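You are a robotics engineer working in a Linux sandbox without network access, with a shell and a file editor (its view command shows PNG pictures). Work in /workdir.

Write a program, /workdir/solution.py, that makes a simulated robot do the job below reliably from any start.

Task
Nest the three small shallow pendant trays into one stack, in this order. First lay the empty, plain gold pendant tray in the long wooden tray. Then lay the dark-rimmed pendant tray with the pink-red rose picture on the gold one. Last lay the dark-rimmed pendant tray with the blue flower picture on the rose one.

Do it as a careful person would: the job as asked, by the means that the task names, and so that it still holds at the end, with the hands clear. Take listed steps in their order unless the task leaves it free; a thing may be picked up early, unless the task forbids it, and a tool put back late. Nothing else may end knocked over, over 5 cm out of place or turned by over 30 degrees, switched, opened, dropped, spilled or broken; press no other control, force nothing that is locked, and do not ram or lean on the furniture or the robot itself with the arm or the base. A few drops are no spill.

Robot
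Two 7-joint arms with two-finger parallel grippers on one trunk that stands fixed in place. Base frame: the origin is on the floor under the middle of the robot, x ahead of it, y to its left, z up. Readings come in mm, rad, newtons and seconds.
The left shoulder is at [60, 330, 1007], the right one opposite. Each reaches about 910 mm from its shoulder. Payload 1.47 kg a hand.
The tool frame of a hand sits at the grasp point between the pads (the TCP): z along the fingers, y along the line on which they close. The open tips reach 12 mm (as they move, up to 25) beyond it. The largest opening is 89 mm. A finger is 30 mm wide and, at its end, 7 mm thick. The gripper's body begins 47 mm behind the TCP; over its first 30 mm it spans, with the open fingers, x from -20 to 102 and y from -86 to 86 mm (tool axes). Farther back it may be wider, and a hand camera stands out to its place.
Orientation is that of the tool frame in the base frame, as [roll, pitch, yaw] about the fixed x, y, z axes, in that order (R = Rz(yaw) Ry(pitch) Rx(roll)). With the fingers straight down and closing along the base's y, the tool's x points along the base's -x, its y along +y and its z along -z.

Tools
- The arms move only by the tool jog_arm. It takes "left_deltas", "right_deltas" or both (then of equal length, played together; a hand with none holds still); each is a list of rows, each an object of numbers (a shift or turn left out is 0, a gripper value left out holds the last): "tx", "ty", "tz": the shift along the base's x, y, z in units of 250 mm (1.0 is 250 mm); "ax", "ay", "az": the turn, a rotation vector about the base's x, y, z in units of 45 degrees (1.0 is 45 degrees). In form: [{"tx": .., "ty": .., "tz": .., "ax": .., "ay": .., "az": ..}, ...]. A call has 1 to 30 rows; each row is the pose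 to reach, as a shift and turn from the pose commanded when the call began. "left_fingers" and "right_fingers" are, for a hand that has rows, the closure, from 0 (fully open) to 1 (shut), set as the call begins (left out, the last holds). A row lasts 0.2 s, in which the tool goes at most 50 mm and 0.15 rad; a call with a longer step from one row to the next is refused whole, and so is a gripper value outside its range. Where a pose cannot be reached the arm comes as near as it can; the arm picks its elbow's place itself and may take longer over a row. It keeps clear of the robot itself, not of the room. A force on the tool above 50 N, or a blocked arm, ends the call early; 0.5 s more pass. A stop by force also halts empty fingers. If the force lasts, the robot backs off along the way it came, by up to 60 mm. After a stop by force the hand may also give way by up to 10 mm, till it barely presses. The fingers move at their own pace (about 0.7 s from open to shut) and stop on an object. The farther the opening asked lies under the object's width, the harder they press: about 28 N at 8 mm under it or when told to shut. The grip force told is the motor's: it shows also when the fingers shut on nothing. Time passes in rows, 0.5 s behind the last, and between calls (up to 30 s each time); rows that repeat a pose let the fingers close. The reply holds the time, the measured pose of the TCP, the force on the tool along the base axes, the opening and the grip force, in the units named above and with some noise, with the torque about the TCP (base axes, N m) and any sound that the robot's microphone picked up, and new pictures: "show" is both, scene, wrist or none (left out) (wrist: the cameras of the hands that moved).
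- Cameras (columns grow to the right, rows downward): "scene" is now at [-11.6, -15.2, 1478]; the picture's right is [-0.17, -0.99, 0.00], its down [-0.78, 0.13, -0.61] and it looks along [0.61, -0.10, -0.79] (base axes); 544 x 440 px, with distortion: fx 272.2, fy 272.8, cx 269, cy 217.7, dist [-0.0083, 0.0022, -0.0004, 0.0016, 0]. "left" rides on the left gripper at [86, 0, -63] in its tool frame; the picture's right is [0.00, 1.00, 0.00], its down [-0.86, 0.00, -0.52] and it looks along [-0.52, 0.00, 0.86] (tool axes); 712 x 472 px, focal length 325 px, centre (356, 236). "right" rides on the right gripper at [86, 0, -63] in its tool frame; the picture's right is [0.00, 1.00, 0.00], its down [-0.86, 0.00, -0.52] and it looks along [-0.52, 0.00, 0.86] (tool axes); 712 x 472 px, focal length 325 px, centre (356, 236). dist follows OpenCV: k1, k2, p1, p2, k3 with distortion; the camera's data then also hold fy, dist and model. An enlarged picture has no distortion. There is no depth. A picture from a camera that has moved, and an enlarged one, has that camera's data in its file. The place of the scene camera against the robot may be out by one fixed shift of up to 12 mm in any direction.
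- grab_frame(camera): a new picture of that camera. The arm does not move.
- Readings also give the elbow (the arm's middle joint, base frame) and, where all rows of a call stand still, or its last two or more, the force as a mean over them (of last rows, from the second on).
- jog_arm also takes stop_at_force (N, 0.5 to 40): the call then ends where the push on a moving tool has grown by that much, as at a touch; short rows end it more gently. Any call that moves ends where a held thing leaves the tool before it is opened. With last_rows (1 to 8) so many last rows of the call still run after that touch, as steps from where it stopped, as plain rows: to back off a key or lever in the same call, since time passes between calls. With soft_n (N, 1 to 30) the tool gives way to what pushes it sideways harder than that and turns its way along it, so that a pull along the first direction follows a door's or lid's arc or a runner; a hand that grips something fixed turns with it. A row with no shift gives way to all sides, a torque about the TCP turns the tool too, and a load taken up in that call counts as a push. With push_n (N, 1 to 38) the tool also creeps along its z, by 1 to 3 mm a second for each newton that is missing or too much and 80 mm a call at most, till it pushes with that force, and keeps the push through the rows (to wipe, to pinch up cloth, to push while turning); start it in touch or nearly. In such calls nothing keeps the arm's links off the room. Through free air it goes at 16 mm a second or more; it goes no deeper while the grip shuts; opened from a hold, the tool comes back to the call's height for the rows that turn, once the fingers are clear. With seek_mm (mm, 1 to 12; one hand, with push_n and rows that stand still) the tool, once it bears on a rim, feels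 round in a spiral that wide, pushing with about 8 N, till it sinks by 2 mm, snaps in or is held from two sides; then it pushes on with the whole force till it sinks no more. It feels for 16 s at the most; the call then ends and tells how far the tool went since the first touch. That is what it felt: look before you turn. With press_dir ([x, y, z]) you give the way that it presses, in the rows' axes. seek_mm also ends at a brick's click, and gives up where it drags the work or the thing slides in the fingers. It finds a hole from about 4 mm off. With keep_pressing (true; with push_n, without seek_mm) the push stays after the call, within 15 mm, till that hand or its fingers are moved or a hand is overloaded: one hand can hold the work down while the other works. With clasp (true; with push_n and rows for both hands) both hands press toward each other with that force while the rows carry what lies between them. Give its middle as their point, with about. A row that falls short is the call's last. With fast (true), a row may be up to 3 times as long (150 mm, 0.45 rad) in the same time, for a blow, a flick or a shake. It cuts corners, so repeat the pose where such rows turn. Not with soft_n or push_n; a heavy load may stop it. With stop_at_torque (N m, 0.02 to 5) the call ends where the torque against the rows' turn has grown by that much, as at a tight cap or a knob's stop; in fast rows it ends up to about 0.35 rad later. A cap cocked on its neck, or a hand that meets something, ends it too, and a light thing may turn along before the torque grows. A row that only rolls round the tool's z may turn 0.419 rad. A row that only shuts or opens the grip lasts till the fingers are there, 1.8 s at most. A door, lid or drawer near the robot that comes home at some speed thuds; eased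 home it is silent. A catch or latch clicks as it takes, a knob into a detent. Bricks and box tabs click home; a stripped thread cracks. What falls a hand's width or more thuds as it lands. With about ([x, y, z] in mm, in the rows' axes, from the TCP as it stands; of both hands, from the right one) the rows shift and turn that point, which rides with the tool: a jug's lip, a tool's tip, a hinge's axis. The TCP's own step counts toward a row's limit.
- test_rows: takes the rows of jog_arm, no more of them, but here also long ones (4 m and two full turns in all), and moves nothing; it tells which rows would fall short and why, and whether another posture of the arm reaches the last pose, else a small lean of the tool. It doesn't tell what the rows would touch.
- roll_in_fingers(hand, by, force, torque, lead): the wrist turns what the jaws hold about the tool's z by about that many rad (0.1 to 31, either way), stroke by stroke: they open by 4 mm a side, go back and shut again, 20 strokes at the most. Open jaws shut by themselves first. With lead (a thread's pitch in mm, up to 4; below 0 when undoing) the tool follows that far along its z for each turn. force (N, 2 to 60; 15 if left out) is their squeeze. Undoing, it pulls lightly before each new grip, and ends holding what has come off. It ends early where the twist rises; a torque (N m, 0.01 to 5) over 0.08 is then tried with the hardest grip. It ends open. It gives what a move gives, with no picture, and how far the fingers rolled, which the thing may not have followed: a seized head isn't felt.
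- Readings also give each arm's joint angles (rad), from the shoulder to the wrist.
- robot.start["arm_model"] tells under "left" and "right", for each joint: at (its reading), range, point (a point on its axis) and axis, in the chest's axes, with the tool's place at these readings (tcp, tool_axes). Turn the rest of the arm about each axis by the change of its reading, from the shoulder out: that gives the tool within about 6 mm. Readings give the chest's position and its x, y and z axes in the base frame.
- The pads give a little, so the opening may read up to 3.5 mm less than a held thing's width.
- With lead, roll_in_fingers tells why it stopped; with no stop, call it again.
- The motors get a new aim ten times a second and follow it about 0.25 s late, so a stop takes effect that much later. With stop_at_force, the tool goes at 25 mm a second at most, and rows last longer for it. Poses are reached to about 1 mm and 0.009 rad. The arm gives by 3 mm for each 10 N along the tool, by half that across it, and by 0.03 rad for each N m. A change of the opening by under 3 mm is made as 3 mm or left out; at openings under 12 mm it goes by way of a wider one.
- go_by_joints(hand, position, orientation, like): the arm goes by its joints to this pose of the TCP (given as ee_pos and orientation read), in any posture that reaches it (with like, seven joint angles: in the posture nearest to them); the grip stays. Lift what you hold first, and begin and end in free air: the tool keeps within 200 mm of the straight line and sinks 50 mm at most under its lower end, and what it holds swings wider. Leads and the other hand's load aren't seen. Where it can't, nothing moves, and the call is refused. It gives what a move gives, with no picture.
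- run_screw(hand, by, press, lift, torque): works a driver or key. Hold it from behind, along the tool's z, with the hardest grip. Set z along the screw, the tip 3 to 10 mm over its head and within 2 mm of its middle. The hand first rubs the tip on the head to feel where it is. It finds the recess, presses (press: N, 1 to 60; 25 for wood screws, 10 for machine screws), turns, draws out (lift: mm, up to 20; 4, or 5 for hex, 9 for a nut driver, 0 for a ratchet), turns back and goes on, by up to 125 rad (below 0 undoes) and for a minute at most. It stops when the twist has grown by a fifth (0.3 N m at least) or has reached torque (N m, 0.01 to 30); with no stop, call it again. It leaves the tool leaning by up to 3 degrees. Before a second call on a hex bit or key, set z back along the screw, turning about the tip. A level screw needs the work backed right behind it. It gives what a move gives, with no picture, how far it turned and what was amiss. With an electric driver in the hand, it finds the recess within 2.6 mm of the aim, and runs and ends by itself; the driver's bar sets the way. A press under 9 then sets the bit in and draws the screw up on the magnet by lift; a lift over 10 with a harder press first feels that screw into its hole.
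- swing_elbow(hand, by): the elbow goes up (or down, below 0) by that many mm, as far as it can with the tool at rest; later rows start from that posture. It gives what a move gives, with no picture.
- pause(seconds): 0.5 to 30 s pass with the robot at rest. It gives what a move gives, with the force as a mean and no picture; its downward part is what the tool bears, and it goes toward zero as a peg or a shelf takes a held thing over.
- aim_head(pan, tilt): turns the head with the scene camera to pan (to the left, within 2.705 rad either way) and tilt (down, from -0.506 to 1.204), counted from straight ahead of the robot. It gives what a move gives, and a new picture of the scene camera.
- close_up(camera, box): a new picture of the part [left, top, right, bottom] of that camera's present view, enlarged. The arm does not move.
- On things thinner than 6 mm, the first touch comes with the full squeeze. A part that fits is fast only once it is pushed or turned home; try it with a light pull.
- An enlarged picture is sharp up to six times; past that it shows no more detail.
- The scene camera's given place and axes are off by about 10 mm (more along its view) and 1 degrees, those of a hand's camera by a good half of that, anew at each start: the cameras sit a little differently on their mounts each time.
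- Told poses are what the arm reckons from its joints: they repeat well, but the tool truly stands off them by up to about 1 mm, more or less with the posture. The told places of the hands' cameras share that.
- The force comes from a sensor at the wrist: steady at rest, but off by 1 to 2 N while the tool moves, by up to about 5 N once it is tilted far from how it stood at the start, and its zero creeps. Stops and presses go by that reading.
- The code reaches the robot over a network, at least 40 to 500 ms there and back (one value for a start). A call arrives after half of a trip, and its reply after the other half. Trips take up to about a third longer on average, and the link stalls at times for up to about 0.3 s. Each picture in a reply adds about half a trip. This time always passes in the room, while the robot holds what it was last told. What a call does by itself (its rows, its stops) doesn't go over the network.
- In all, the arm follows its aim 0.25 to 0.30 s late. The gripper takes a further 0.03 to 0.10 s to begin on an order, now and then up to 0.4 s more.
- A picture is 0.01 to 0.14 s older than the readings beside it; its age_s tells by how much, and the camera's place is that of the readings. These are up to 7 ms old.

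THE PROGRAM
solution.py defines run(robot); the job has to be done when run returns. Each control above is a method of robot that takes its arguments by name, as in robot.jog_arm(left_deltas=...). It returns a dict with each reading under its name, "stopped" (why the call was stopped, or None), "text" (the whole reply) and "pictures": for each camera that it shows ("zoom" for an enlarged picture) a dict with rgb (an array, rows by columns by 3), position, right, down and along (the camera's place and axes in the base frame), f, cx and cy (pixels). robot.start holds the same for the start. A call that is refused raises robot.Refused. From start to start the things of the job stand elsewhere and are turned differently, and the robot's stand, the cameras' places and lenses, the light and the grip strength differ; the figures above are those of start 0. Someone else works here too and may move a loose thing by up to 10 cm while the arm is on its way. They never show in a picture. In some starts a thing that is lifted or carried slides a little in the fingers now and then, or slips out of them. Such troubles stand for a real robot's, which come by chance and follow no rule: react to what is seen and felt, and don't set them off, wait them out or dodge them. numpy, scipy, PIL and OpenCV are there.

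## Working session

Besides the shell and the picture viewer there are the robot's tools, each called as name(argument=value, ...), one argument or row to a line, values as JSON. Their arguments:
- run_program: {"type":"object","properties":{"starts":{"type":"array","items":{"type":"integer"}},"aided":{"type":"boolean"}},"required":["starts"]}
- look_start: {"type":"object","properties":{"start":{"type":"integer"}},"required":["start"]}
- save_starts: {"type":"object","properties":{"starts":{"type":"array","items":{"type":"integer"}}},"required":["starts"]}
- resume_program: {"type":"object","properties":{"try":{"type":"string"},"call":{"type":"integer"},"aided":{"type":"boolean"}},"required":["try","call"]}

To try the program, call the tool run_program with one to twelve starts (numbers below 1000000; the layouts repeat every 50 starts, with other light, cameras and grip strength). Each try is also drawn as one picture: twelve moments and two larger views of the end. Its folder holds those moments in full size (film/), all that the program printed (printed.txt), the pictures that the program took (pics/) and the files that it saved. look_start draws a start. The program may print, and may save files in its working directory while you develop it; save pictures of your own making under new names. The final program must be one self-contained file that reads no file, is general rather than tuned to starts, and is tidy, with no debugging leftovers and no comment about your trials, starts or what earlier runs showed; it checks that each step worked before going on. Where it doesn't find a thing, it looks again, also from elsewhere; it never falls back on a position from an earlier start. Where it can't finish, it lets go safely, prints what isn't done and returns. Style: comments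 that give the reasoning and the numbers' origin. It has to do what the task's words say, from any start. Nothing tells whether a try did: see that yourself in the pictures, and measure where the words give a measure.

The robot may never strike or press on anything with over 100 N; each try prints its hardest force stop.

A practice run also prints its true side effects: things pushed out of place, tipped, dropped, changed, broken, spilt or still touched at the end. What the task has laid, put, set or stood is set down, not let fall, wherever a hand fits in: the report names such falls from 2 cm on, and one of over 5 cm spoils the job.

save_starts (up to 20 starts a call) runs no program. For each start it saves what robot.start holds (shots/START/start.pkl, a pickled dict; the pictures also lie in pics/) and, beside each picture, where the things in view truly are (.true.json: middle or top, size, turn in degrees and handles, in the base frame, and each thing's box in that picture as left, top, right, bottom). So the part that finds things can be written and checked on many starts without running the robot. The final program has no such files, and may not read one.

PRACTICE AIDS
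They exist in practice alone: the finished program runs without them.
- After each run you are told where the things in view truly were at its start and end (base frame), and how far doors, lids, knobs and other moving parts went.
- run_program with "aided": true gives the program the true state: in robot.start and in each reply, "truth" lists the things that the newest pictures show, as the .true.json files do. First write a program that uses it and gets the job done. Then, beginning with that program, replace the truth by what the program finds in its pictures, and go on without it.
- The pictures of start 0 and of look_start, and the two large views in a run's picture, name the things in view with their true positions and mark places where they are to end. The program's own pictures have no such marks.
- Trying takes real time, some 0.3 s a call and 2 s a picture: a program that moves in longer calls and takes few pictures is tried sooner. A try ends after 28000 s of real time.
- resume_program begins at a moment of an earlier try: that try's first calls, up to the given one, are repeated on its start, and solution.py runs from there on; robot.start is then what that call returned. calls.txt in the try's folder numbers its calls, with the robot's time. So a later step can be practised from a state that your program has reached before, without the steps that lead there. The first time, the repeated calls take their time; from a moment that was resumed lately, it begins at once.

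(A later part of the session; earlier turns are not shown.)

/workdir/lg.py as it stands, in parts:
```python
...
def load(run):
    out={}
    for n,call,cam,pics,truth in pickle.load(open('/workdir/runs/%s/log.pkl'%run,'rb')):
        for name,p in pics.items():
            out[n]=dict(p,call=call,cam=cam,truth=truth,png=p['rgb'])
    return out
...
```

```bash
cd /workdir && sed -n 380,760p dev/sol.py
```

```text
        axes = Tray(pose[:2], pose[2]).axes
        xy, out = pose[:2] + spots @ axes, normals @ axes
        # The outline is the foot of a wall that faces the camera, and the rounded top of one that faces away.
        z = np.where(((view.place[:2] - xy) * out).sum(1) > 0, TABLE, WALL_TOP - 2)
        across = np.linspace(-band, band, 12)
        rgb, seen = view.colours(point(xy[:, None] + across[:, None] * out[:, None], z[:, None]))
        return np.mean(brownness(rgb) @ np.sign(across) * seen.all(1))

    pose = np.r_[tray.middle, tray.yaw]
    for band, step in ((8, 3.0), (4, 1.0)):    # a quarter of a degree moves the ends by 0.6 mm
        poses = pose + step * grid((-3, -3, -3), (3, 3, 3), 1).reshape(-1, 3) * [1, 1, 0.25]
        pose = min(poses, key=lambda pose: browner_outside(pose, band))
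    return Tray(pose[:2], pose[2])


def find_front_edge(plan):
    """The table's near edge as (x at y = 0, slope): the line where dark, yellow wood turns into the pale top."""
    yellow, _, light = tints(plan.rgb)
    x, y = plan.xy[..., 0], plan.xy[..., 1]
    band, lines = int(16 / plan.step), []    # the table's front face looks about twice that wide
    for slope in np.arange(-0.12, 0.121, 0.005):
        row = np.round((x - slope * y - x.min()) / plan.step).astype(int)
        use = plan.seen & (row >= 0) & (np.abs(y) < 450)
        paleness = np.bincount(row[use], (light - 2 * yellow)[use]) / np.maximum(np.bincount(row[use]), 1)
        rise = np.convolve(paleness[:len(paleness) // 2], [1] * band + [-1] * band, "valid")
        lines.append((rise.max(), x.min() + (rise.argmax() + band) * plan.step, slope))
    return np.array(max(lines)[1:])


class Camera:
    """A camera of the robot. For a hand's camera, mount holds how it sits off its told place and axes."""

    def __init__(self, robot, name, arm=None):
        self.robot, self.name, self.arm = robot, name, arm
        self.mount = np.zeros(6)    # shift and rotation vector, in the tool's axes
        self.calibrated = False

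    def corrected(self, picture):
        view = View(picture)
        if self.arm:
            view.place += self.arm.rotation.apply(self.mount[:3])
            view.axes = Rotation.from_rotvec(self.arm.rotation.apply(self.mount[3:])).apply(view.axes)
        return view

    def grab(self):
        return self.corrected(self.robot.grab_frame(camera=self.name)["pictures"][self.name])

    def enlarge(self, view, points):
        return self.corrected(self.robot.close_up(camera=self.name, box=view.box(points))["pictures"]["zoom"])

    def measure(self, view, kind, guess):
        """The pendant that lies about as guess does, fitted in an enlarged picture; else None."""
        disc = fit_pendant(self.enlarge(view, Disc(guess.centre).rays([30.0])), kind, guess)
        # The round charms on the table are a fifth wider, so they would seem a sixth nearer than they are.
        if disc and abs(length(disc.centre - view.place) / length(guess.centre - view.place) - 1) < 0.11:
            return disc
        return None

    def search(self, view, kind, near, radius, top=TRAY_FLOOR):
        """The pendant within radius of near, or None; of look-alikes the nearer are tried first."""
        blobs = find_blobs(Plan([view], near - radius - 30, near + radius + 30, top, 1.5), kind)
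        for _, xy in sorted(blobs, key=lambda blob: length(blob[1] - near) / 300 - blob[0]):
            disc = self.measure(view, kind, Disc(point(xy, top)))
            if disc:
                return disc
        return None

    def calibrate(self, sightings, top):
        """Fit the mount so that sightings (tool rotation, disc) of one pendant, whose top is known, agree."""
        told = [(rotation, disc.view.place - rotation.apply(self.mount[:3]),
                 Rotation.from_rotvec(-self.mount[3:]).apply(rotation.inv().apply(disc.centre - disc.view.place)))
                for rotation, disc in sightings]

        def misfit(p):
            places = [place + rotation.apply(p[:3] + Rotation.from_rotvec(p[3:6]).apply(ray))
                      for rotation, place, ray in told]
            # A sighting is good to 0.5 mm, the mount's place to about 8 mm and its axes to 0.01 rad.
            return np.r_[(places - point(p[6:], top)).ravel(), p[:3] * 0.5 / 8, p[3:6] * 0.5 / 0.01]

        fit = least_squares(misfit, np.r_[self.mount, sightings[0][1].xy], x_scale=[1] * 3 + [0.01] * 3 + [1] * 2)
        if np.abs(fit.fun).max() < 2.5:    # else the pendant was moved in between
            self.mount, self.calibrated = fit.x[:6], True


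# ---------------------------------------------------------------- arms

class Arm:
    """An arm, moved by the place of its tip, its twist and its lean.

    The twist is the hand's turn about the vertical, 0 with the hand camera toward the shoulder. Counted that
    way it follows the last joint, so paths that stay within TWISTS never meet that joint's stops.
    The lean is a level vector: the way the wrist leans from over the tip, as long as the angle.
    """

    def __init__(self, robot, side):
        self.robot, self.side, self.reply = robot, side, robot.start
        self.sign = 1 if side == "left" else -1
        self.shoulder = np.array(robot.start["chest position"]) + robot.start["arm_model"][side]["point"][0]
        self.camera = Camera(robot, side, self)
        self.parked = False

    def reading(self, name):
        return self.reply[f"{self.side}_{name}"]

    @property
    def rotation(self):
        return Rotation.from_euler("xyz", self.reading("orientation"))

    @property
    def tip(self):
        return self.reading("ee_pos") + self.rotation.apply([0, 0, TIP])

    @property
    def lean(self):
        back = self.rotation.apply([0, 0, -1])
        return heading(direction(back)) * np.degrees(np.arctan2(length(back[:2]), back[2]))

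    @property
    def twist(self):
        turn = (self.attitude(self.tip, 0, self.lean).inv() * self.rotation).as_rotvec(degrees=True)
        return -turn[2] % 360

    def distance(self, xy):
        return length(xy[..., :2] - self.shoulder[:2])

    def camera_side(self, xy, twist):
        """The direction from the tip to the hand camera; the jaws close square to it."""
        return direction(xy[..., :2] - self.shoulder[:2]) + 180 + twist

    def attitude(self, tip, twist, lean):
        return (Rotation.from_rotvec([-lean[1], lean[0], 0], degrees=True)
                * Rotation.from_euler("z", self.camera_side(tip, twist) - 180, degrees=True) * FINGERS_DOWN)

    def within_reach(self, xy, z):
        """The nearest place to xy at height z that the upright hand reaches."""
        radius = np.sqrt(REACH ** 2 - (z + WRIST - self.shoulder[2]) ** 2)
        return point(self.shoulder[:2] + (xy - self.shoulder[:2]) * min(1, radius / self.distance(xy)), z)

    def least_lean(self, xy):
        angle = np.degrees(np.arcsin(np.clip((self.distance(xy) - STRETCH) / WRIST, 0, 0.5)))
        return angle * heading(direction(self.shoulder[:2] - xy[:2]))

    def jog(self, rows, gap=None, **options):
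        if gap is not None:
            options[f"{self.side}_fingers"] = 1 - gap / FULL_GAP
        self.reply = self.robot.jog_arm(**{f"{self.side}_deltas": rows}, **options)
        self.parked = False
        return self.reply["stopped"]

    def go(self, tip, twist=None, lean=None, step=45.0, **options):
        """Go straight to a pose in rows of step mm and 7 degrees at most; tell why it stopped early, if so."""
        start = np.r_[self.tip, self.twist, self.lean]
        end = np.r_[tip, start[3] if twist is None else twist, self.least_lean(tip) if lean is None else lean]
        turn = abs(end[3] - start[3]) + length(end[4:] - start[4:]) + np.degrees(length(end[:2] - start[:2]) / 450)
        count = int(max(length(end[:3] - start[:3]) / step, turn / 7)) + 1
        path = np.linspace(start, end, count + 1)[1:]
        for part in np.array_split(path, -(-count // 30)):
            rows = []
            for pose in part:
                attitude = self.attitude(pose[:3], pose[3], pose[4:])
                shift = pose[:3] - attitude.apply([0, 0, TIP]) - self.reading("ee_pos")
                turn = (attitude * self.rotation.inv()).as_rotvec(degrees=True)
                rows.append(dict(zip(("tx", "ty", "tz", "ax", "ay", "az"), np.r_[shift / 250, turn / 45].tolist())))
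            stopped = self.jog(rows, **options)
            if stopped:
                return stopped
        return None

    def move(self, tip, twist=None, lean=None, **options):
        """Go through free air, and make sure of arriving."""
        stopped = self.go(tip, twist, lean, **options)
        if stopped or length(self.tip - tip) > 6:
            raise Mishap(stopped or "the hand fell short")

    def touch_down(self, tip, lean=None):
        """Lower the tip onto what it should meet at tip; tell how much higher it met something, or None."""
        # Briskly to 6 mm over it, then at 1.5 mm a row, so that the late stop overshoots by 2 mm only.
        for height, step, force in ((6, 5.0, 3.0), (-8, 1.5, 1.5)):
            if self.go(tip + [0, 0, height], lean=lean, step=step, stop_at_force=force):
                return self.tip[2] - tip[2]
        return None

    def settle(self, tip):
        """Make up the last of the height: a pose is reached to about 1 mm, but told to 0.1."""
        for _ in range(8):
            if abs(self.tip[2] - tip[2]) > 0.3:
                self.go((tip + self.tip) / 2)    # by halves, as so short a step tends to overshoot

    def set_gap(self, gap):
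        self.jog([{"tz": 0.0}], gap)

    def rise(self, z):
        """Straight up to z if the hand is lower, keeping its lean."""
        if self.tip[2] < z - 2:
            self.go(point(self.tip, z), lean=self.lean, step=15.0)

    def look_from(self, xy, z, twist=None, gap=FULL_GAP):
        """A picture from over xy, or from as near as the arm gets."""
        self.rise(HOVER)
        self.move(self.within_reach(xy, z), twist, gap=gap)
        return self.camera.grab()

    def home(self):
        """To the parking place, in the posture with the elbow up and the arm in one upright plane."""
        tip = PARK * [1, self.sign, 1]
        attitude = self.attitude(tip, 40, (0, 0))
        bearing = np.radians(direction(tip - self.shoulder))
        posture = [-self.sign * bearing, -0.1, 0, 2.0, 0, 1.25, self.sign * np.radians(40 - 180)]
        try:
            self.reply = self.robot.go_by_joints(
                hand=self.side, position=(tip - attitude.apply([0, 0, TIP])).tolist(),
                orientation=attitude.as_euler("xyz").tolist(), like=[float(angle) for angle in posture])
        except self.robot.Refused:
            self.go(tip, 40)
        self.parked = True

    def park(self):
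        if not self.parked:
            self.rise(HOVER)
            self.go(self.within_reach(self.tip[:2], max(self.tip[2], LOOK)), gap=FULL_GAP)
            self.go(PARK * [1, self.sign, 1], 40)
            self.home()


# ---------------------------------------------------------------- the job

class Job:
    def __init__(self, robot):
        self.robot = robot
        self.arms = [Arm(robot, "left"), Arm(robot, "right")]
        self.scene = Camera(robot, "scene")
        self.last_seen = {}         # kind -> place
        self.obstacles = []         # other pendants near the one in question
        self.tray = None
        self.edge = None            # the table's front edge: x at y = 0, and slope
        self.surveyed = False       # whether tray and edge are still as the scene camera told them
        self.pin = None             # (the goal, how the tray lay then)
        self.level = 0              # how many pendants lie as they should
        self.set_down = {}          # kind -> where a hand has let go of it at its goal
        self.holding = None         # (arm, where its pendant lay) while one is in the fingers
        self.tried = []             # where the pendant whose turn it is lay at each go at it

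    # ---- finding things

    def survey(self, tilt=0.75):
        """Find all with the scene camera. Its places can be 35 mm out, so they only tell the hands where to look."""
        for arm in self.arms:
            arm.park()
        view = View(self.robot.aim_head(pan=0.0, tilt=tilt)["pictures"]["scene"])
        low, high = np.array([400.0, -700.0]), np.array([980.0, 700.0])    # all that the arms can get at
        tiles = [self.scene.enlarge(view, point(grid((low[0], y - 270), (high[0], y + 270), 20), TABLE))
                 for y in (0, 470, -470)]
        plan = Plan(tiles, low, high, TABLE + THICK, 2.0)
        self.edge = find_front_edge(plan)
        self.tray, self.surveyed = find_tray(tiles, low, high), True
        for kind in ORDER[self.level:]:
            blobs = [xy for _, xy in find_blobs(plan, kind)]
            proven = (xy for xy in blobs if self.scene.measure(view, kind, Disc(point(xy, TABLE + THICK))))
            self.last_seen[kind] = next(proven, blobs[0] if blobs else None)

    def survey_tray(self):
        for tilt in (0.75, 0.9, 0.6):
            self.survey(tilt)
            if self.tray:
                return
        raise Unfinished("the wooden tray is not to be seen")

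    def measure_tray(self, arm):
        for _ in range(3):
            near, twist = self.tray.middle, arm.twist
            view = arm.look_from(near + 50 * heading(arm.camera_side(near, twist)), SURVEY)
            tray = find_tray([view], near - 280, near + 280)
            if tray is None:
                self.survey_tray()
                continue
            self.tray = refine_tray(view, tray)
            shift = self.tray.middle - near
            if self.surveyed and length(shift) < 60:    # the scene camera's error is the same at the edge
                self.edge[0] += shift[0]
            self.surveyed = False
            if length(shift) < 45:    # else part of it may have been out of view
                if self.level == 0 and length(self.goal() - self.pin[0]) > 10:
                    self.choose_goal()
                return
        raise Mishap("the hand camera does not find the wooden tray")

    def places_to_look(self, kind):
        if self.last_seen[kind] is not None:
            yield self.last_seen[kind]
        self.survey_tray()
        if self.last_seen[kind] is not None:
            yield self.last_seen[kind]
        for y in (450, 150, -150, -450):    # then the whole front of the table, a hand's view at a time
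            yield np.array([self.edge[0] + 130, y])

    def locate(self, kind):
        """Find a pendant with the calibrated camera of the hand that is to deal with it."""
        for xy in self.places_to_look(kind):
            # It may lie farther off, or lean so that it shows only from another side.
            outlook, other_outlooks = (LOOK, None), [(SURVEY, 60), (LOOK, 180), (LOOK, 290)]
            for _ in range(10):
                arm = self.take_arm(xy)
                view = arm.look_from(xy, *outlook)
                disc = arm.camera.search(view, kind, xy, 170)
                if disc is None:
                    if not other_outlooks:
                        break
                    outlook = other_outlooks.pop(0)
                    continue
                settled = outlook[0] == LOOK and length(disc.xy - xy) < 40 and self.arm_for(disc.xy) is arm
                xy = self.last_seen[kind] = disc.xy
                outlook = LOOK, None
                if settled and not arm.camera.calibrated:
                    self.calibrate(arm, kind, disc)
                elif settled:
                    self.note_obstacles(view, kind, xy)
                    return arm, disc
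        raise Unfinished(f"the {kind} pendant is not to be found")

    def note_obstacles(self, view, kind, xy):
        plan = Plan([view], xy - 200, xy + 200, TRAY_FLOOR, 2.0)
        self.obstacles = [at for other in ORDER if other != kind for score, at in find_blobs(plan, other)
                          if score > 0.4 and length(at - xy) > RADIUS]

    def see_again(self, arm, view, kind, disc):
        """A closer look at a pendant, which also tells that nobody has moved it meanwhile."""
        seen = arm.camera.measure(view, kind, disc)
        if seen is None and disc.raised:    # from close by, that may be seen edge on
            return disc
        if seen is None or length(seen.xy - disc.xy) > 6:
            raise Mishap(f"the {kind} pendant is not where it was seen")
        return seen

    def calibrate(self, arm, kind, disc):
        """A hand camera sits up to 15 mm off its told place; one pendant seen from three poses tells how."""
        sightings = [(arm.rotation, disc)]
        for height, twist in ((LOOK, 105), (HOVER, 65), (LOOK, 25)):
            seen = arm.camera.search(arm.look_from(disc.xy, height, twist), kind, disc.xy, 30)
            if seen:
                sightings.append((arm.rotation, seen))
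        if len(sightings) < 3:
            return
        if self.tray.off_wall(disc.xy) < 70:    # too near to tell what it lies on
            self.measure_tray(arm)
        layers = self.level + 1 if disc.flat and length(disc.xy - self.goal()) < 2 * RADIUS else 1
        lean = 0 if disc.flat else RADIUS * np.sin(length(disc.slope))
        arm.camera.calibrate(sightings, self.tray.floor(disc.xy) + layers * THICK + lean)

    # ---- choosing hands and places

    def others(self, kind):
        return [at for other, at in self.last_seen.items() if other != kind and at is not None]

    def choose_goal(self):
        """Near the tray's middle and clear of the other pendants; within reach of an arm, or better of both."""
        offsets = grid((-90, -10), (90, 10), 5).reshape(-1, 2)    # where the open fingers fit, with 7 to spare
        spots = self.tray.middle + offsets @ self.tray.axes
        nearer, farther = np.sort([arm.distance(spots) for arm in self.arms], 0)
        # Beyond 60, a pendant that falls behind the stack would be cornered.
        cost = (np.abs(offsets) @ [1, 4] + 2 * np.maximum(np.abs(offsets[:, 0]) - 60, 0) + 60 * (farther > REACH - 5)
                + 10 * np.maximum([nearer - REACH + 5, RADIUS - self.off_edge(spots)], 0).sum(0))
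        for at in self.others(GOLD):
            cost += 20 * (self.tray.outside(at) < 0) * np.maximum(APART - length(spots - at), 0)
        self.pin = spots[cost.argmin()], self.tray

    def goal(self):
        """Where the pendant whose turn it is has to go. That place moves with the tray."""
        return self.tray.carried(*self.pin)

    def can_lay(self, arm):
        """Whether this arm reaches the goal, or else comes nearest to that."""
        goal = self.goal()
        return arm.distance(goal) <= max(STRETCH, min(other.distance(goal) for other in self.arms) + 10)

    def arm_for(self, xy):
        """One that can take a pendant from this place to the goal, else the nearer; rather the one at work."""
        return min(self.arms, key=lambda arm: (arm.distance(xy) > REACH or not self.can_lay(arm),
                                               arm.distance(xy) + 60 * arm.parked * (arm.distance(xy) < REACH)))

    def take_arm(self, xy):
        """The arm for this place, with the other out of its way."""
```

```bash
cd /workdir && sed -n 760,1140p dev/sol.py
```

```text
        """The arm for this place, with the other out of its way."""
        arm = self.arm_for(xy)
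        for other in self.arms:
            if other is not arm:
                other.park()
        return arm

    def off_edge(self, xy):
        """The distance behind the table's front edge, less the 10 that this may be out by."""
        return xy[..., 0] - self.edge[0] - self.edge[1] * xy[..., 1] - 10

    def clearances(self, xy):
        """The distances to the wall and to each other pendant; 2 less for those, as their eyelets may be anywhere."""
        pendants = self.obstacles + [self.goal()] * (self.level > 0)    # the stack may be half hidden
        return np.array([self.tray.off_wall(xy)] + [length(xy - at) - RADIUS - 2 for at in pendants])

    def room(self, xy):
        return self.clearances(xy).min(0)

    def crowding(self, xy):
        """By how much a place lacks room for the open fingers at any twist (36 mm) and some to spare."""
        return np.maximum(42 - np.minimum(self.room(xy), self.off_edge(xy) + RADIUS), 0)

    def free_spot(self, kind, arms, near):
        spots = grid((400, -600), (800, 600), 5).reshape(-1, 2)
        spots = spots[np.max([arm.distance(spots) for arm in arms], 0) < REACH - 10]
        for at in self.others(kind) + [self.goal()] * (kind != GOLD):
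            spots = spots[length(spots - at) > APART]
        return spots[np.argmin(20 * self.crowding(spots) + length(spots - near))]

    def plan_grip(self, arm, disc, on_stack, least):
        """The best Grip that leaves at least so much room beside the fingers, or None."""
        choices = []
        for twist in TWISTS:
            side = arm.camera_side(disc.xy, twist)
            # The two places that the jaws meet have to be about level. The eyelet has to stay out of the jaws
            # unless the pendant is well off the ground: a fingertip would ride up on it with a jolt.
            cocked = disc.tilt * heading(skew(side, direction(disc.slope)))[1]
            awry = 0 if disc.eyelet is None else skew(side, disc.eyelet)
            if cocked > 8 or (awry > 40 and not disc.raised):
                continue
            gap = OPEN_GAP if awry <= 40 else WIDE_GAP
            sweep = finger_sweep(side, gap)
            # Gripping off the fingers' middle keeps them from a wall; their pads end 13 from it.
            for shift in np.arange(-6, 7, 1.5) if disc.flat else np.arange(-12, 13, 1.5):
                tip = disc.xy + shift * heading(side)
                room = (self.tray.off_wall if on_stack else self.room)(tip + sweep).min()
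                if room >= least and arm.distance(tip) <= STRETCH:
                    cost = (max(awry, 15) + 2 * cocked + 2 * max(least + 5 - room, 0) ** 2
                            + shift ** 2 / (2 if disc.flat else 6) + outwardness(twist))
                    choices.append((cost, Grip(tip, twist, gap, self.tray.floor(tip + sweep).max())))
        return min(choices, key=lambda choice: choice[0])[1] if choices else None

    # ---- handling

    def disturb(self):
        """The pendant whose turn it is no longer lies as it was set down."""
        for kind in ORDER[self.level:]:
            self.set_down.pop(kind, None)

    def pick_up(self, arm, kind, disc, grip, layers):
        """Take a pendant that has so many layers of others under it."""
        arm.move(arm.within_reach(grip.tip, LOOK), grip.twist)
        seen = self.see_again(arm, arm.look_from(grip.tip, HOVER, grip.twist, grip.gap), kind, disc)
        tip = grip.tip + seen.xy - disc.xy
        if disc.flat and not layers:    # the pads end 1.7 over the fingertips, so these have to be on the ground
            early = arm.touch_down(point(tip, grip.floor - OPEN_TIPS))
            if early is None or abs(early) > 2:
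                raise Mishap("the fingers did not come down beside the pendant")
        else:                           # and at this height the pads miss a pendant below
            low = point(tip, grip.floor + layers * THICK - 0.3)
            arm.move(low, step=2.0, stop_at_force=2.0)
            arm.settle(low)
        arm.set_gap(GRIP_GAP)
        self.holding = arm, tip
        self.disturb()
        self.carry(arm, kind, tip, step=8.0)

    def check_hold(self, arm, kind):
        self.last_seen[kind] = arm.tip[:2]
        if arm.reading("finger_gap") < HOLD_GAP:
            self.holding = None
            raise Mishap(f"the {kind} pendant is not in the fingers")

    def carry(self, arm, kind, xy, twist=None, step=25.0):
        stopped = arm.go(point(xy, CARRY), twist, step=step)
        self.check_hold(arm, kind)
        if stopped or length(arm.tip[:2] - xy) > 6:
            raise Mishap(stopped or "the hand fell short")

    def lower(self, arm, kind, xy, ground, twist=None):
        """Lower the held pendant until it touches; tell how much higher than ground that was."""
        self.carry(arm, kind, xy, twist)
        early = arm.touch_down(point(xy, ground))
        self.check_hold(arm, kind)
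        if early is None or early > 7:    # a wall stands 10 over the tray's floor
            raise Mishap(f"there is no ground for the {kind} pendant")
        return early

    def set_aside(self, arm, kind, arms):
        """Set the held pendant down in the clear, within reach of these arms."""
        spot = self.free_spot(kind, arms, self.holding[1])
        arm.rise(CARRY)
        self.lower(arm, kind, spot, self.tray.floor(spot))
        self.let_go(arm)

    def let_go(self, arm):
        arm.set_gap(OPEN_GAP)
        self.holding = None
        arm.rise(HOVER)

    def put_back(self):
        """After a mishap: set a pendant that is still held down where it came from."""
        if self.holding:
            arm, xy = self.holding
            arm.rise(CARRY)
            arm.go(point(xy, CARRY), step=25.0)
            self.last_seen[ORDER[self.level]] = arm.tip[:2]
            arm.touch_down(point(arm.tip, self.tray.floor(xy)))
            self.let_go(arm)

    def slide_goal(self, arm, disc):
        """Where to draw a pendant: not far, within reach, to where the fingers fit, and not into anything."""
        goals = disc.xy + grid((-200, -200), (200, 200), 4).reshape(-1, 2)
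        goals = goals[length(goals - disc.xy) > 15]
        paths = disc.xy + (goals - disc.xy)[:, None] * np.linspace(0.1, 1, 25)[:, None]
        needed = np.minimum(self.clearances(disc.xy), RADIUS + 5) - 0.5
        squeeze = np.maximum(needed[:, None] - self.clearances(paths).min(-1), 0).sum(0)
        fit = np.max([self.room(goals[:, None] + finger_sweep(side, OPEN_GAP, 7.5)).min(1)
                      for side in self.tray.yaw + np.arange(0, 180, 15)], 0)
        tight = np.maximum([8 - fit, RADIUS + 6 - self.room(goals), RADIUS + 10 - self.off_edge(goals)], 0).sum(0)
        beyond = arm.distance(goals) - REACH
        cost = (length(goals - disc.xy) + 3 * np.maximum(beyond + 20, 0) + 10 * np.maximum(beyond, 0)
                + 200 * squeeze + 20 * tight + 3 * self.crowding(goals))
        for at in self.tried:
            cost += 10 * np.maximum(20 - length(goals - at), 0)
        return goals[cost.argmin()]

    def plan_slide(self, arm, disc, goal):
        """The hand's lean, and its twists at both ends of the way."""
        way = direction(goal - disc.xy)
        touch = disc.centre + point(DISH_TOUCH * heading(way), 0)
        # The hand leans the way it goes if it can, with its camera on the raised side; leaning toward the
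        # shoulder is also what lets it reach a far pendant.
        for angle, turn in sorted(((angle, turn) for angle in range(25, 51, 5) for turn in range(-180, 180, 10)),
                                  key=lambda choice: 3 * choice[0] + abs(choice[1])):
            toward, (cos, sin) = heading(way + turn), heading(angle)
            ends = np.array([touch[:2], goal + DISH_HOOK * heading(way)]) - FINGER_HALF * cos * toward
            twists = (way + turn + 180 - arm.camera_side(ends, 0)) % 360
            # The raised part of the fingers' end has to pass over the wall.
            end_face = touch + grid((0, -7), (30, 7), 2).reshape(-1, 2) @ [point(-cos * toward, sin),
                                                                          point(heading(way + turn + 90), 0)]
            on_wall = (self.tray.off_wall(end_face[:, :2]) < 3) & (end_face[:, 2] < WALL_TOP + 2)
            if (not on_wall.any() and arm.distance(ends + WRIST * sin * toward).max() < REACH - 20
                    and np.abs(twists - 180).max() <= 160):
                return angle * toward, twists
        raise Mishap("a pendant is out of reach")

    def slide(self, arm, kind, disc):
        """Draw a flat pendant to where it can be gripped, with an edge of the shut, leaning fingers in its dish."""
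        goal = self.slide_goal(arm, disc)
        lean, twists = self.plan_slide(arm, disc, goal)
        way = heading(direction(goal - disc.xy))
        cos, sin = heading(length(lean))
        to_tip = FINGER_HALF * point(-cos * heading(direction(lean)), sin)
        start = disc.centre + point(DISH_TOUCH * way, 0) + to_tip
        arm.move(arm.within_reach(disc.xy, LOOK), twists[0], gap=FULL_GAP)
        arm.move(start + [0, 0, 45], twists[0], lean)
        start[:2] += self.see_again(arm, arm.camera.grab(), kind, disc).xy - disc.xy
        arm.move(start + [0, 0, 25], lean=lean, gap=0.0)
        early = arm.touch_down(start, lean)
        if early is None or early > 7:
            raise Mishap("the finger did not come down in the pendant")
        self.disturb()
        self.last_seen[kind] = goal
        # The rim is only 0.5 high and needs a steady push; from about 5 N the light wooden tray would come along.
        arm.go(point(goal + DISH_HOOK * way + to_tip[:2], arm.tip[2]), twists[1], lean,
               step=3.0, push_n=2.0, press_dir=[0, 0, -1])
        arm.rise(arm.tip[2] + 40)

    def turn(self, arm, kind, disc, grip):
        """Turn a pendant under the shut fingertips, till its eyelet is out of the way of this grip."""
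        by = (arm.camera_side(disc.xy, grip.twist) - disc.eyelet + 90) % 180 - 90
        by /= 0.85    # the share of the hand's turn that the pendant follows
        twist = np.clip(grip.twist - by, TWISTS[0] + max(-by, 0), TWISTS[-1] - max(by, 0))
        arm.move(arm.within_reach(disc.xy, LOOK), twist)
        seen = self.see_again(arm, arm.look_from(disc.xy, HOVER), kind, disc)
        arm.set_gap(0.0)
        early = arm.touch_down(seen.centre)
        if early is None or early > 7:
            raise Mishap("the fingers did not come down on the pendant")
        self.disturb()
        arm.go(arm.tip, twist + by, push_n=2.0, press_dir=[0, 0, -1])

    def plan_nudge(self, disc):
        """The push that best brings a pendant clear of wall and stack, as the tip's start and end."""
        choices = []
        for way, aside, push in grid((0, -12, 10), (350, 12, 28), (10, 6, 6)).reshape(-1, 3):
            axes = square_axes(way)
            rear = max(RADIUS, EYELET_RADIUS - EYELET_AT * heading(disc.eyelet) @ axes[0])
            # The fingers come down 4 behind the pendant; their face, 7 ahead of the tip, then does the pushing.
            start, end = np.array([[-rear - 4 - FINGER_THICK, aside], [push - RADIUS - 7, aside]])
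            track = disc.xy + grid(start - [FINGER_THICK, FINGER_HALF], end + [FINGER_THICK, FINGER_HALF], 3) @ axes
            # They stay on the ground if they can, else just over what is in the way; shut, they are 1 short.
            height = self.tray.floor(track).max() + 0.5
            if self.tray.off_wall(track).min() < 2:
                height = WALL_TOP + 0.2
            elif self.room(track).min() < 0:
                height += max(self.level, 1) * THICK
            bite = disc.at(-RADIUS * axes[0])[2] - height - 1
            # Pushed into the wall, a pendant takes the light wooden tray along.
            place = disc.xy + push * axes[0]
            lacks = np.maximum([3 - bite, RADIUS + 2 - self.tray.off_wall(place), RADIUS + 1 - self.room(place)], 0)
            cost = lacks @ [8, 6, 4] + 2 * height + self.crowding(place) / 2 + abs(aside) / 3
            choices.append((cost, point(disc.xy + [start, end] @ axes, height)))
        return min(choices, key=lambda choice: choice[0])[1]

    def nudge(self, arm, disc):
        """Push a pendant off the wall or the stack. Pressed on, as for a slide, it would stick there."""
        start, end = self.plan_nudge(disc)
        sides = arm.camera_side(start, TWISTS)
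        twist = TWISTS[np.argmin(3 * skew(sides, direction(end - start) + 90) + outwardness(TWISTS))]
        arm.move(arm.within_reach(start[:2], LOOK), twist)
        arm.move(point(start, HOVER), gap=0.0)
        arm.move(start, step=3.0, stop_at_force=2.0)
        arm.settle(start)
        self.disturb()
        arm.go(end, step=2.0, stop_at_force=2.0)

    def lay(self, arm, kind):
        """Carry the held pendant to its goal and set it down there."""
        goal, ground = self.goal(), TRAY_FLOOR + self.level * THICK
        # Along the tray if it can be: that leaves most room for the fingers, and all eyelets out of their way.
        sides = arm.camera_side(goal, TWISTS)
        stands = goal - SIGHT_OFFSET * heading(sides)
        awkward = 2 * np.maximum(arm.distance(stands) - STRETCH, 0) + np.maximum(self.tray.outside(stands) + 45, 0)
        twist = TWISTS[np.argmin(np.maximum(skew(sides, self.tray.yaw), 10) + outwardness(TWISTS)
                                 + np.abs(TWISTS - arm.twist) / 6 + (self.level > 0) * awkward)]
        aim = self.sight(arm, kind, goal, twist) if self.level else goal
        # The touch is good to 1 mm, and comes a pendant's thickness late where one is missing from the stack.
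        if aim is not None and (self.lower(arm, kind, aim, ground, twist) > -1.8 or self.level == 0):
            self.let_go(arm)
            self.set_down[kind] = aim
            return
        self.set_aside(arm, kind, [arm])
        self.level -= 1
        self.last_seen[ORDER[self.level]], self.tried = self.goal(), []
        self.disturb()
        if self.level == 0:
            self.choose_goal()
        arm.camera.calibrated = False    # the fault may also have been the camera's
        raise Mishap(f"the {ORDER[self.level]} pendant does not lie as it was laid")

    def sight(self, arm, kind, goal, twist):
        """Where the tip has to go to nest the held pendant, or None if the one below is not fit for that.

        Seen in one picture, the two pendants share all of the camera's errors.
        """
        below = ORDER[self.level - 1]
        for _ in range(3):
            stand = goal - SIGHT_OFFSET * heading(arm.camera_side(goal, twist))
            self.carry(arm, kind, stand, twist)
            view = arm.camera.grab()
            target = arm.camera.search(view, below, goal, 110, TRAY_FLOOR + self.level * THICK)
            if target is None and length(self.holding[1] - goal) < RADIUS:
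                raise Mishap(f"the {below} pendant may have come along from the stack")
            if target is None:
                return None
            moved, goal = length(target.xy - goal) > 8, target.xy
            self.pin = goal, self.tray
            if not self.tray.takes_hand(goal):
                return None
            if not moved:
                held = arm.camera.measure(view, kind, Disc(arm.tip + [0, 0, THICK]))
                return goal - (held.xy - arm.tip[:2] if held else 0) if is_nested(target, self.level - 1) else None
        return None

    # ---- the rounds

    def is_laid(self, arm, kind, disc):
        arm.move(point(disc.xy, HOVER))
        close = self.see_again(arm, arm.camera.grab(), kind, disc)
        self.last_seen[kind] = close.xy
        if self.level == 0:
            return self.tray.takes_hand(close.xy)
        # Where it was let go, the touch has told what it lies on; elsewhere its height has to tell.
        on_top = length(close.xy - self.set_down[kind]) < 10 or self.lies_high(close)
        # The look from higher up is coarser, but shows the far side of the stack better.
        return (on_top and self.tray.floor(close.xy) == TRAY_FLOOR and is_nested(close, self.level)
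                and overhang(disc, self.level) <= 2 * NESTED)

    def lies_high(self, disc):
        """Whether a pendant is nearer to the height of its place in the stack than to one below."""
        return disc.top > TRAY_FLOOR + (self.level + 0.5) * THICK

    def count_go(self, disc):
        """Which go this is at the pendant as it lies now; the mark shifts with both its place and its turn."""
        mark = disc.xy + 10 * disc.flat * heading(disc.eyelet)
        self.tried.append(mark)
        return sum(length(at - mark) < 3 for at in self.tried)

    def round(self):
        kind = ORDER[self.level]
        arm, disc = self.locate(kind)
        self.measure_tray(arm)    # each time, for it is so light that fingertips on its floor shift it
        if kind in self.set_down and self.is_laid(arm, kind, disc):
            self.level, self.pin, self.tried = self.level + 1, (self.last_seen[kind], self.tray), []
            return
        if disc.tilt < 2 * FLAT and self.room(disc.xy) > 30:    # with nothing to lean on, that is glare on gold
            disc.flat = True
            if abs(disc.top - self.tray.floor(disc.xy) - THICK) > THICK:    # and its height is known
                arm.camera.calibrated = False
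        if disc.flat and self.tray.off_wall(disc.xy) < RADIUS / 2:    # it balances on top of the wall
            disc.flat, disc.raised = False, True
        go = self.count_go(disc)
        if go > 8:
            raise Unfinished(f"the {kind} pendant cannot be got from where it lies")
        # A grip that is too high only misses, but one too low takes the stack along: in doubt, high comes first.
        signs = [length(disc.xy - self.goal()) < RADIUS, self.lies_high(disc)]
        on_stack = self.level > 0 and disc.flat and sum(signs) >= min(go, 2)
        # Two grips, the second with more room than the 2 that the tray's outline may be out by, then other means.
        least = (np.inf, 2, 5)[go % 3]
        grip = self.plan_grip(arm, disc, on_stack, least)
        if grip:
            self.pick_up(arm, kind, disc, grip, self.level if on_stack else 0)
            if disc.flat and self.can_lay(arm):
                self.lay(arm, kind)
            else:    # for the other hand, or to be gripped anew once it lies flat
                self.set_aside(arm, kind, self.arms if disc.flat else [arm])
        elif on_stack or not disc.flat:
            self.nudge(arm, disc)
        elif self.room(disc.xy) > 19 and (grip := self.plan_grip(arm, Disc(disc.centre), False, least)):
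            self.turn(arm, kind, disc, grip)    # only the eyelet is in the way, and the shut fingers (18) fit
        else:
            self.slide(arm, kind, disc)

    def do(self):
        for arm in self.arms:
            arm.home()
        self.survey_tray()
        self.choose_goal()
        for _ in range(ROUNDS):
            try:
                self.round()
            except (Mishap, self.robot.Refused) as mishap:
                print(f"Looking again: {mishap}")
                self.put_back()
            if self.level == len(ORDER):
                return
        raise Unfinished("too many steps went wrong")


def outwardness(twist):
    """A cost for turning the hand's bulky camera side outward, where the tall things stand."""
    return 25 * np.maximum(-heading(twist)[..., 0], 0)


def run(robot):
    job = Job(robot)
    try:
        job.do()
        print("The three pendant trays are nested in the wooden tray.")
    except Unfinished as reason:
        print(f"Not finished, as {reason}. Still to be laid: {', '.join(ORDER[job.level:])}.")
    finally:
        job.put_back()
        for arm in job.arms:
            arm.park()
```

```bash
cd /workdir && cat mk.sh dev/harness.py dev/hook_drop.py b2.py tds.py chk.py lg.py
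```

```text
#!/bin/sh
# mk.sh [extra hook file]: dev build
cat dev/sol.py dev/harness.py $1 > solution.py


# ======================= development harness (not part of the final file)
import pickle, functools, traceback, time
_F = open('debug.txt', 'w'); _LOG = []
def dbg(*a): print(*a, file=_F, flush=True)
def _s(x):
    if isinstance(x, Arm): return x.side
    if isinstance(x, Disc): return 'Disc(%s tilt %.1f eye %s)' % (x.centre.round(1), x.tilt, x.eyelet)
    if isinstance(x, Tray): return 'Tray(%s %.1f)' % (x.middle.round(1), x.yaw)
    if isinstance(x, View): return 'view'
    if isinstance(x, Rotation): return 'R'
    if isinstance(x, np.ndarray): return str(x.round(1)) if x.size < 9 else 'arr'
    if isinstance(x, (tuple, list)): return '(' + ', '.join(_s(v) for v in x) + ')'
    if isinstance(x, (float, np.floating)): return '%.1f' % x
    return str(x)
class _Proxy:
    def __init__(s, r): s._r = r; s.start = r.start; s.Refused = r.Refused; s.n = 0; s.truth = {}
    def __getattr__(s, name):
        def call(**k):
            try: r = getattr(s._r, name)(**k)
            except s._r.Refused as e: dbg('   REFUSED', name, str(e)[:300]); raise
            s.n += 1
            for t in r.get('truth') or []: s.truth[t['name']] = t
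            if r.get('pictures'): _LOG.append((s.n, name, k.get('camera'), {n: {a: (cv2.imencode('.png', b)[1] if a == 'rgb' else b) for a, b in p.items()} for n, p in r['pictures'].items()}, r.get('truth')))
            if name in ('jog_arm', 'go_by_joints'):
                side = k.get('hand') or ('left' if 'left_deltas' in k else 'right')
                R = Rotation.from_euler('xyz', r[side + '_orientation']); tip = r[side + '_ee_pos'] + R.apply([0, 0, TIP])
                dbg('      #%d' % s.n, side[0], 't%.0f' % r['time_s'], len(k.get(side + '_deltas', [])), tip.round(1), 'F', r[side + '_force'], 'gap', r[side + '_finger_gap'], 'q', np.round(r[side + '_joint angles'], 1).tolist(), (r['stopped'] or '')[:80], *[l[:110] for l in r['text'].split('\n') if 'reach' in l or 'sound' in l or 'heard' in l])
            return r
        return call
def _trace(cls, name, extra=None, enter=False):
    f = getattr(cls, name) if cls else globals()[name]
    @functools.wraps(f)
    def g(*a, **k):
        args = _s(a[1:] if cls else a)
        if enter: dbg('>>', name, args)
        try: r = f(*a, **k)
        except Exception as e: dbg('!!', name, repr(e)); raise
        if not enter or r is not None or extra: dbg('  ' if enter else '    ', name, '' if enter else args, '->', _s(r), extra(a[0]) if extra else '')
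        return r
    setattr(cls, name, g) if cls else globals().__setitem__(name, g)
def _truth(job):
    out = []
    for n, t in job.robot.truth.items():
        if 'pendant' in n and 'centre' in t and 'yaw' in t: out.append('%s %s z%d t%d e%d' % (n[:4], (np.array(t['centre'][:2]) - 4 * heading(t['yaw'] + 90)).round(1), t['foot_top_z'][1], t['tilt'], (t['yaw'] + 90) % 360))
        if n == 'work tray': out.append('tray %s %s' % (t['top'], t['yaw']))
    return ' TRUE ' + '; '.join(out) if out else ''
_trace(Job, 'survey', lambda j: _s([j.tray, j.edge, *j.last_seen.values()]) + _truth(j), True)
_trace(Job, 'measure_tray', lambda j: _s(j.tray) + _truth(j), True)
_trace(Job, 'locate', lambda j: 'obst ' + _s(j.obstacles) + _truth(j), True)
for _n in ('pick_up', 'slide', 'nudge', 'turn', 'lay', 'sight', 'lower', 'set_aside', 'is_laid', 'calibrate'): _trace(Job, _n, None, True)
for _n in ('plan_grip', 'plan_nudge', 'plan_slide', 'slide_goal', 'free_spot'): _trace(Job, _n)
_trace(Camera, 'measure', lambda c: '#%d' % c.robot.n); _trace(Camera, 'calibrate', lambda c: '%s %s' % (c.mount[:3].round(1), np.degrees(c.mount[3:]).round(2)))
_trace(Arm, 'touch_down'); _trace(None, 'overhang'); _trace(None, 'is_nested')
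_run = run
def run(robot):
    t0 = time.process_time()
    try: _run(_Proxy(robot))
    except Exception: dbg(traceback.format_exc()); raise
    finally: dbg('cpu', round(time.process_time() - t0, 1)); pickle.dump(_LOG, open('log.pkl', 'wb'))

# ---- dev hook: drop each pendant a few times near the wall / the stack
ROUNDS = 120
_lay = Job.lay
_drops = {}
_rng = None
def _lay_drop(self, arm, kind):
    global _rng
    if _rng is None: _rng = np.random.default_rng(int(abs(self.tray.middle[0] * 1000 + self.edge[0] * 7777)) % 100000)
    if _drops.get(kind, 0) >= NDROP[kind]: return _lay(self, arm, kind)
    _drops[kind] = _drops.get(kind, 0) + 1
    at_stack = self.level and _rng.random() < STACK_SHARE
    for _ in range(2000):
        if at_stack:
            xy = self.goal() + heading(_rng.uniform(0, 360)) * _rng.uniform(8, 30)
        else:
            xy = self.goal() + _rng.uniform(-150, 150, 2)
            if not -2.5 - DROP_BAND < self.tray.outside(xy) < 8: continue
        if arm.distance(xy) < REACH - 5 and self.off_edge(xy) > 10: break
    self.carry(arm, kind, xy, float(np.clip(arm.twist + _rng.uniform(-60, 60), 20, 340)))
    dbg('DROP', kind, xy.round(1), 'outside %.1f' % self.tray.outside(xy), 'to goal %.1f' % length(xy - self.goal()))
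    arm.set_gap(OPEN_GAP); self.holding = None
    raise Mishap('dropped on purpose')
Job.lay = _lay_drop
NDROP, DROP_BAND, STACK_SHARE = {GOLD: 1, ROSE: 2, BLUE: 2}, 18, 0.7
import sys,re
# one line per round
for d in sys.argv[1:]:
    print('=====',d); last=''; line=''
    for l in open('runs/%s/debug.txt'%d):
        l=l.rstrip()
        if l.startswith('      #'): last=l.split()[0]; continue
        if l.startswith('>> locate'): kind={'g':'empt','r':'rose','b':'blue'}[l[11]]; print(line); line=''
        elif l.startswith('   locate'):
            m=re.search(r'\((\w)\w+, Disc\(\[(.*?)\] tilt (\S+)',l); c=[round(float(v)) for v in m.group(2).split()]
            t=re.search(r'tray \[(\S+)\.0, (\S+)\.0, \S+ (\S+?)\.0',l); k=re.search(kind+r' \[(.*?)\] z(\d+) t(\d+) e(\d+)',l)
            line+='%s %s %s %d,%d t%d'%(last,m.group(1),kind[0],c[0],c[1],float(m.group(3)))+(' z%s e%s'%(k.group(2),k.group(4)) if k else '')+(' T%s,%s,%s'%t.groups() if t else '')
        elif l.startswith('DROP'): line+=' DROP'
        elif l.startswith('!!'):
            e=' !'+re.sub(r"the |pendant |Mishap|[()']",'',l.split(' ',2)[2])[:28]
            if not line.endswith(e): line+=e
        elif 'plan_nudge' in l: line+=' h'+re.findall(r'[\d.]+',l)[-1]
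        elif 'slide_goal' in l: line+=' >'+','.join(str(round(float(v))) for v in l.split('->')[1].strip(' []').split())
        elif l.startswith('>> lower'): line+=' low'+','.join(str(round(float(v))) for v in re.search(r'\[(.*?)\]',l).group(1).split())
        elif l[:3]=='>> ' and l.split()[1] in('slide','nudge','turn','pick_up','lay','survey','calibrate'): line+=' '+l.split()[1][:5]+(l.strip()[-2] if 'pick' in l else '')
        elif l.startswith('   is_laid'): line+=' laid='+l.split('->')[1].strip()
        elif 'touch_down' in l: line+=' td'+l.split('->')[1].strip()
        elif 'overhang' in l and not l.strip().endswith(' 0.0'): line+=' oh'+l.split('->')[1].strip()
    print(line)
import glob,re,numpy as np,collections
for d in sorted(glob.glob('runs/02[1-9]*/debug.txt')):
    T=collections.defaultdict(list); ctx=None
    for l in open(d):
        m=re.match(r'>> (\w+) \((left|right)',l)
        if m: ctx=m.groups()
        m=re.search(r'touch_down .* -> (\S+)',l)
        if m and ctx and m.group(1)!='None' and abs(float(m.group(1)))<4: T[ctx[1][0],ctx[0][:4]].append(float(m.group(1)))
    print(d.split('/')[1],' '.join('%s%s %.1f/%.1f'%(k[0],k[1][0],np.median(v),np.std(v)) for k,v in sorted(T.items()) if k[1] in('pick','lowe')))
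# paste 'truly, at the end' lines on stdin
import sys,re,numpy as np
for l in sys.stdin:
    P={}
    for n,k in (('empty pendant tray','g'),('rose pendant','r'),('bluebell pendant','b')):
        m=re.search(n+r' middle \[(.*?)\], turned (\S+)',l)
        if m:
            v=np.array(eval(m.group(1))); a=np.radians(float(m.group(2))+90); P[k]=v-4*np.array([np.cos(a),np.sin(a),0])
    m=re.search(r'work tray top \[(.*?)\], turned (\S+)',l)
    if len(P)<3: print(l[:8],'missing',P); continue
    s=''
    if m:
        t=np.array(eval(m.group(1))); a=np.radians(float(m.group(2))); d=(P['g']-t)[:2]
        s='in tray along %.0f across %.0f'%(d@[np.cos(a),np.sin(a)],d@[-np.sin(a),np.cos(a)])
    print(l[:4],'z',[P[k][2] for k in 'grb'],'rose-gold %.1f blue-rose %.1f'%(np.linalg.norm((P['r']-P['g'])[:2]),np.linalg.norm((P['b']-P['r'])[:2])),s)
import pickle, cv2, numpy as np, importlib.util, sys
spec=importlib.util.spec_from_file_location('s','/workdir/dev/sol.py'); s=importlib.util.module_from_spec(spec); spec.loader.exec_module(s)
def load(run):
    out={}
    for n,call,cam,pics,truth in pickle.load(open('/workdir/runs/%s/log.pkl'%run,'rb')):
        for name,p in pics.items():
            out[n]=dict(p,call=call,cam=cam,truth=truth,png=p['rgb'])
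    return out
def pic(L,n):
    p=dict(L[n]); p['rgb']=cv2.imdecode(p['png'],1); return p
def sheet(ims,path,cols=3,w=480):
    ims=[cv2.resize(i,(w,int(w*472/712))) for i in ims]
    while len(ims)%cols: ims.append(np.zeros_like(ims[0]))
    cv2.imwrite(path,np.vstack([np.hstack(ims[i:i+cols]) for i in range(0,len(ims),cols)])[...,::-1])
if __name__=='__main__':
    ims=[]
    for a in sys.argv[1:]:
        run,ns=a.split(':'); L=load(run)
        for n in ns.split(','):
            im=pic(L,int(n))['rgb'].copy(); cv2.putText(im,n,(8,30),0,1,(0,255,0),2); ims.append(im)
    sheet(ims,'/tmp/s.png')
```

```bash
cd /workdir && python b2.py 025_start114 | cut -c1-220 | head -70; ls runs/025_start114 runs/025_start114/pics | head -30
```

```text
===== 025_start114
 surve
 calib#22 l e 609,-21 t1 z763 e230 T739,61,-87 surve pick_0 td-1.7 DROP
#50 l e 701,67 t20 z783 e232 T739,61,-87 pick_0 low640,70 td-0.3
#69 l e 629,70 t0 z763 e232 T739,61,-87 surve pick_0 td-1.8 lay low727,120 td-2.2
#99 l e 728,119 t1 z767 e250 T739,61,-87 laid=True
#107 l r 644,176 t0 z763 e95 T739,61,-87 pick_0 td4.2 !fingers did not come down be
#119 l r 644,176 t0 z763 e95 T739,61,-87 surve pick_0 td-1.5 DROP
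#148 l r 725,133 t0 z770 e74 T739,61,-87 surve pick_1 !rose is not in fingers
#177 l r 730,133 t0 z770 e74 T739,61,-87 surve pick_1 !rose is not in fingers
#202 l r 736,131 t0 z770 e73 T739,61,-87 pick_1 !rose is not in fingers
#220 l r 735,130 t0 z770 e72 T739,61,-87 surve slide >727,162 td-1.9
#246 l r 730,146 t0 z770 e71 T737,73,-87 pick_1 !rose is not in fingers
#259 l r 738,143 t9 z773 e62 T737,73,-87 pick_0 low730,250 td-2.3
#278 l r 724,240 t0 z763 e69 T737,73,-87 pick_0 td-2.0 DROP
#294 l r 715,117 t9 z774 e98 T737,73,-87 nudge h767.5
#307 l r 711,108 t6 z772 e99 T737,73,-87 nudge h767.5
#318 l r 711,106 t5 z772 e99 T737,73,-87 surve nudge h767.5
#342 l r 710,107 t6 z771 e99 T737,73,-87 nudge h767.5
#352 l r 709,105 t5 z771 e99 T737,73,-87 surve nudge h767.5
#375 l r 708,104 t4 z771 e98 T737,73,-87 surve nudge h767.5
#397 l r 708,104 t6 z771 e98 T737,73,-87 nudge h767.5
#407 l r 708,103 t4 z771 e98 T737,73,-87 surve nudge h767.5
#436 l r 708,103 t4 z771 e98 T737,73,-87 nudge h767.5
#446 l r 708,103 t4 z771 e98 T737,73,-87 nudge h767.5
#459 l r 709,103 t4 z771 e98 T737,73,-87 surve nudge h767.5
#481 l r 709,102 t4 z771 e98 T737,73,-87 nudge h767.5
#493 l r 709,102 t4 z771 e98 T737,73,-87 surve nudge h767.5
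#517 l r 708,102 t4 z771 e98 T737,73,-87
runs/025_start114:
calls.txt
debug.txt
film
film.png
log.pkl
pics
printed.txt
solution.py

runs/025_start114/pics:
000_left.json
000_left.png
000_right.json
000_right.png
000_scene.json
000_scene.png
004_scene.json
004_scene.png
005_zoom.json
005_zoom.png
006_zoom.json
006_zoom.png
007_zoom.json
007_zoom.png
008_zoom.json
008_zoom.png
009_zoom.json
009_zoom.png
010_zoom.json
```

```bash
cd /workdir && grep -n -A3 -m3 '>> measure_tray' runs/025_start114/debug.txt | cut -c1-200; cat > /tmp/c.py <<'E'
import sys; sys.path.insert(0,'/workdir')
from lg import *
L=load('025_start114')
print([(n,p['call'],p['cam']) for n,p in L.items() if 18<n<40])
E
python /tmp/c.py
```

```text
22:>> measure_tray (left)
23-      #25 l t28 4 [678.7  68.5 959.4] F [-0.2, 0.0, 0.0] gap 88.8 q [0.2, 0.9, 0.5, 0.8, -0.4, 1.6, -2.6] 
24->> survey (0.8)
25-      #27 l t30 1 [679.   69.3 959.2] F [-0.3, 0.1, -0.2] gap 88.8 q [0.2, 0.9, 0.5, 0.8, -0.4, 1.6, -2.6] 
--
52:>> measure_tray (left)
53-      #53 l t59 2 [667.8  41.6 960. ] F [-0.7, 0.7, -0.6] gap 88.8 q [0.3, 0.8, 0.4, 0.8, -0.3, 1.5, -1.8] 
54-   measure_tray  -> None Tray([739.  61.] 93.2) TRUE empt [700.5  67.2] z783 t21 e232; tray [739.0, 61.0, 764.0] -87.0; rose [644.3 176. ] z763 t0 e95; blue [ 604.3 -198.8] z763 t0 e109
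55-     plan_grip (left, Disc([700.7  67.2 772.3] tilt 20.7 eye 232.0), False, 2) -> ([709.7  67.6], 25.0, 57.0, 764.0) 
--
79:>> measure_tray (left)
80-      #72 l t83 2 [677.1  62.5 959.8] F [0.3, 0.0, -0.2] gap 88.8 q [0.2, 0.9, 0.5, 0.8, -0.4, 1.6, -2.6] 
81->> survey (0.8)
82-      #74 l t85 1 [677.   63.  959.5] F [0.0, 0.1, 0.0] gap 88.8 q [0.2, 0.9, 0.5, 0.8, -0.4, 1.6, -2.6] 
[(20, 'grab_frame', 'left'), (21, 'close_up', 'left'), (23, 'grab_frame', 'left'), (24, 'close_up', 'left'), (26, 'grab_frame', 'left'), (30, 'aim_head', None), (31, 'close_up', 'scene'), (32, 'close_up', 'scene'), (33, 'close_up', 'scene'), (34, 'close_up', 'scene'), (35, 'close_up', 'scene'), (36, 'close_up', 'scene'), (38, 'grab_frame', 'left')]
```

```bash
cd /workdir && python lg.py 025_start114:26,38,54,73,30,31
```

```text
(no output)
```

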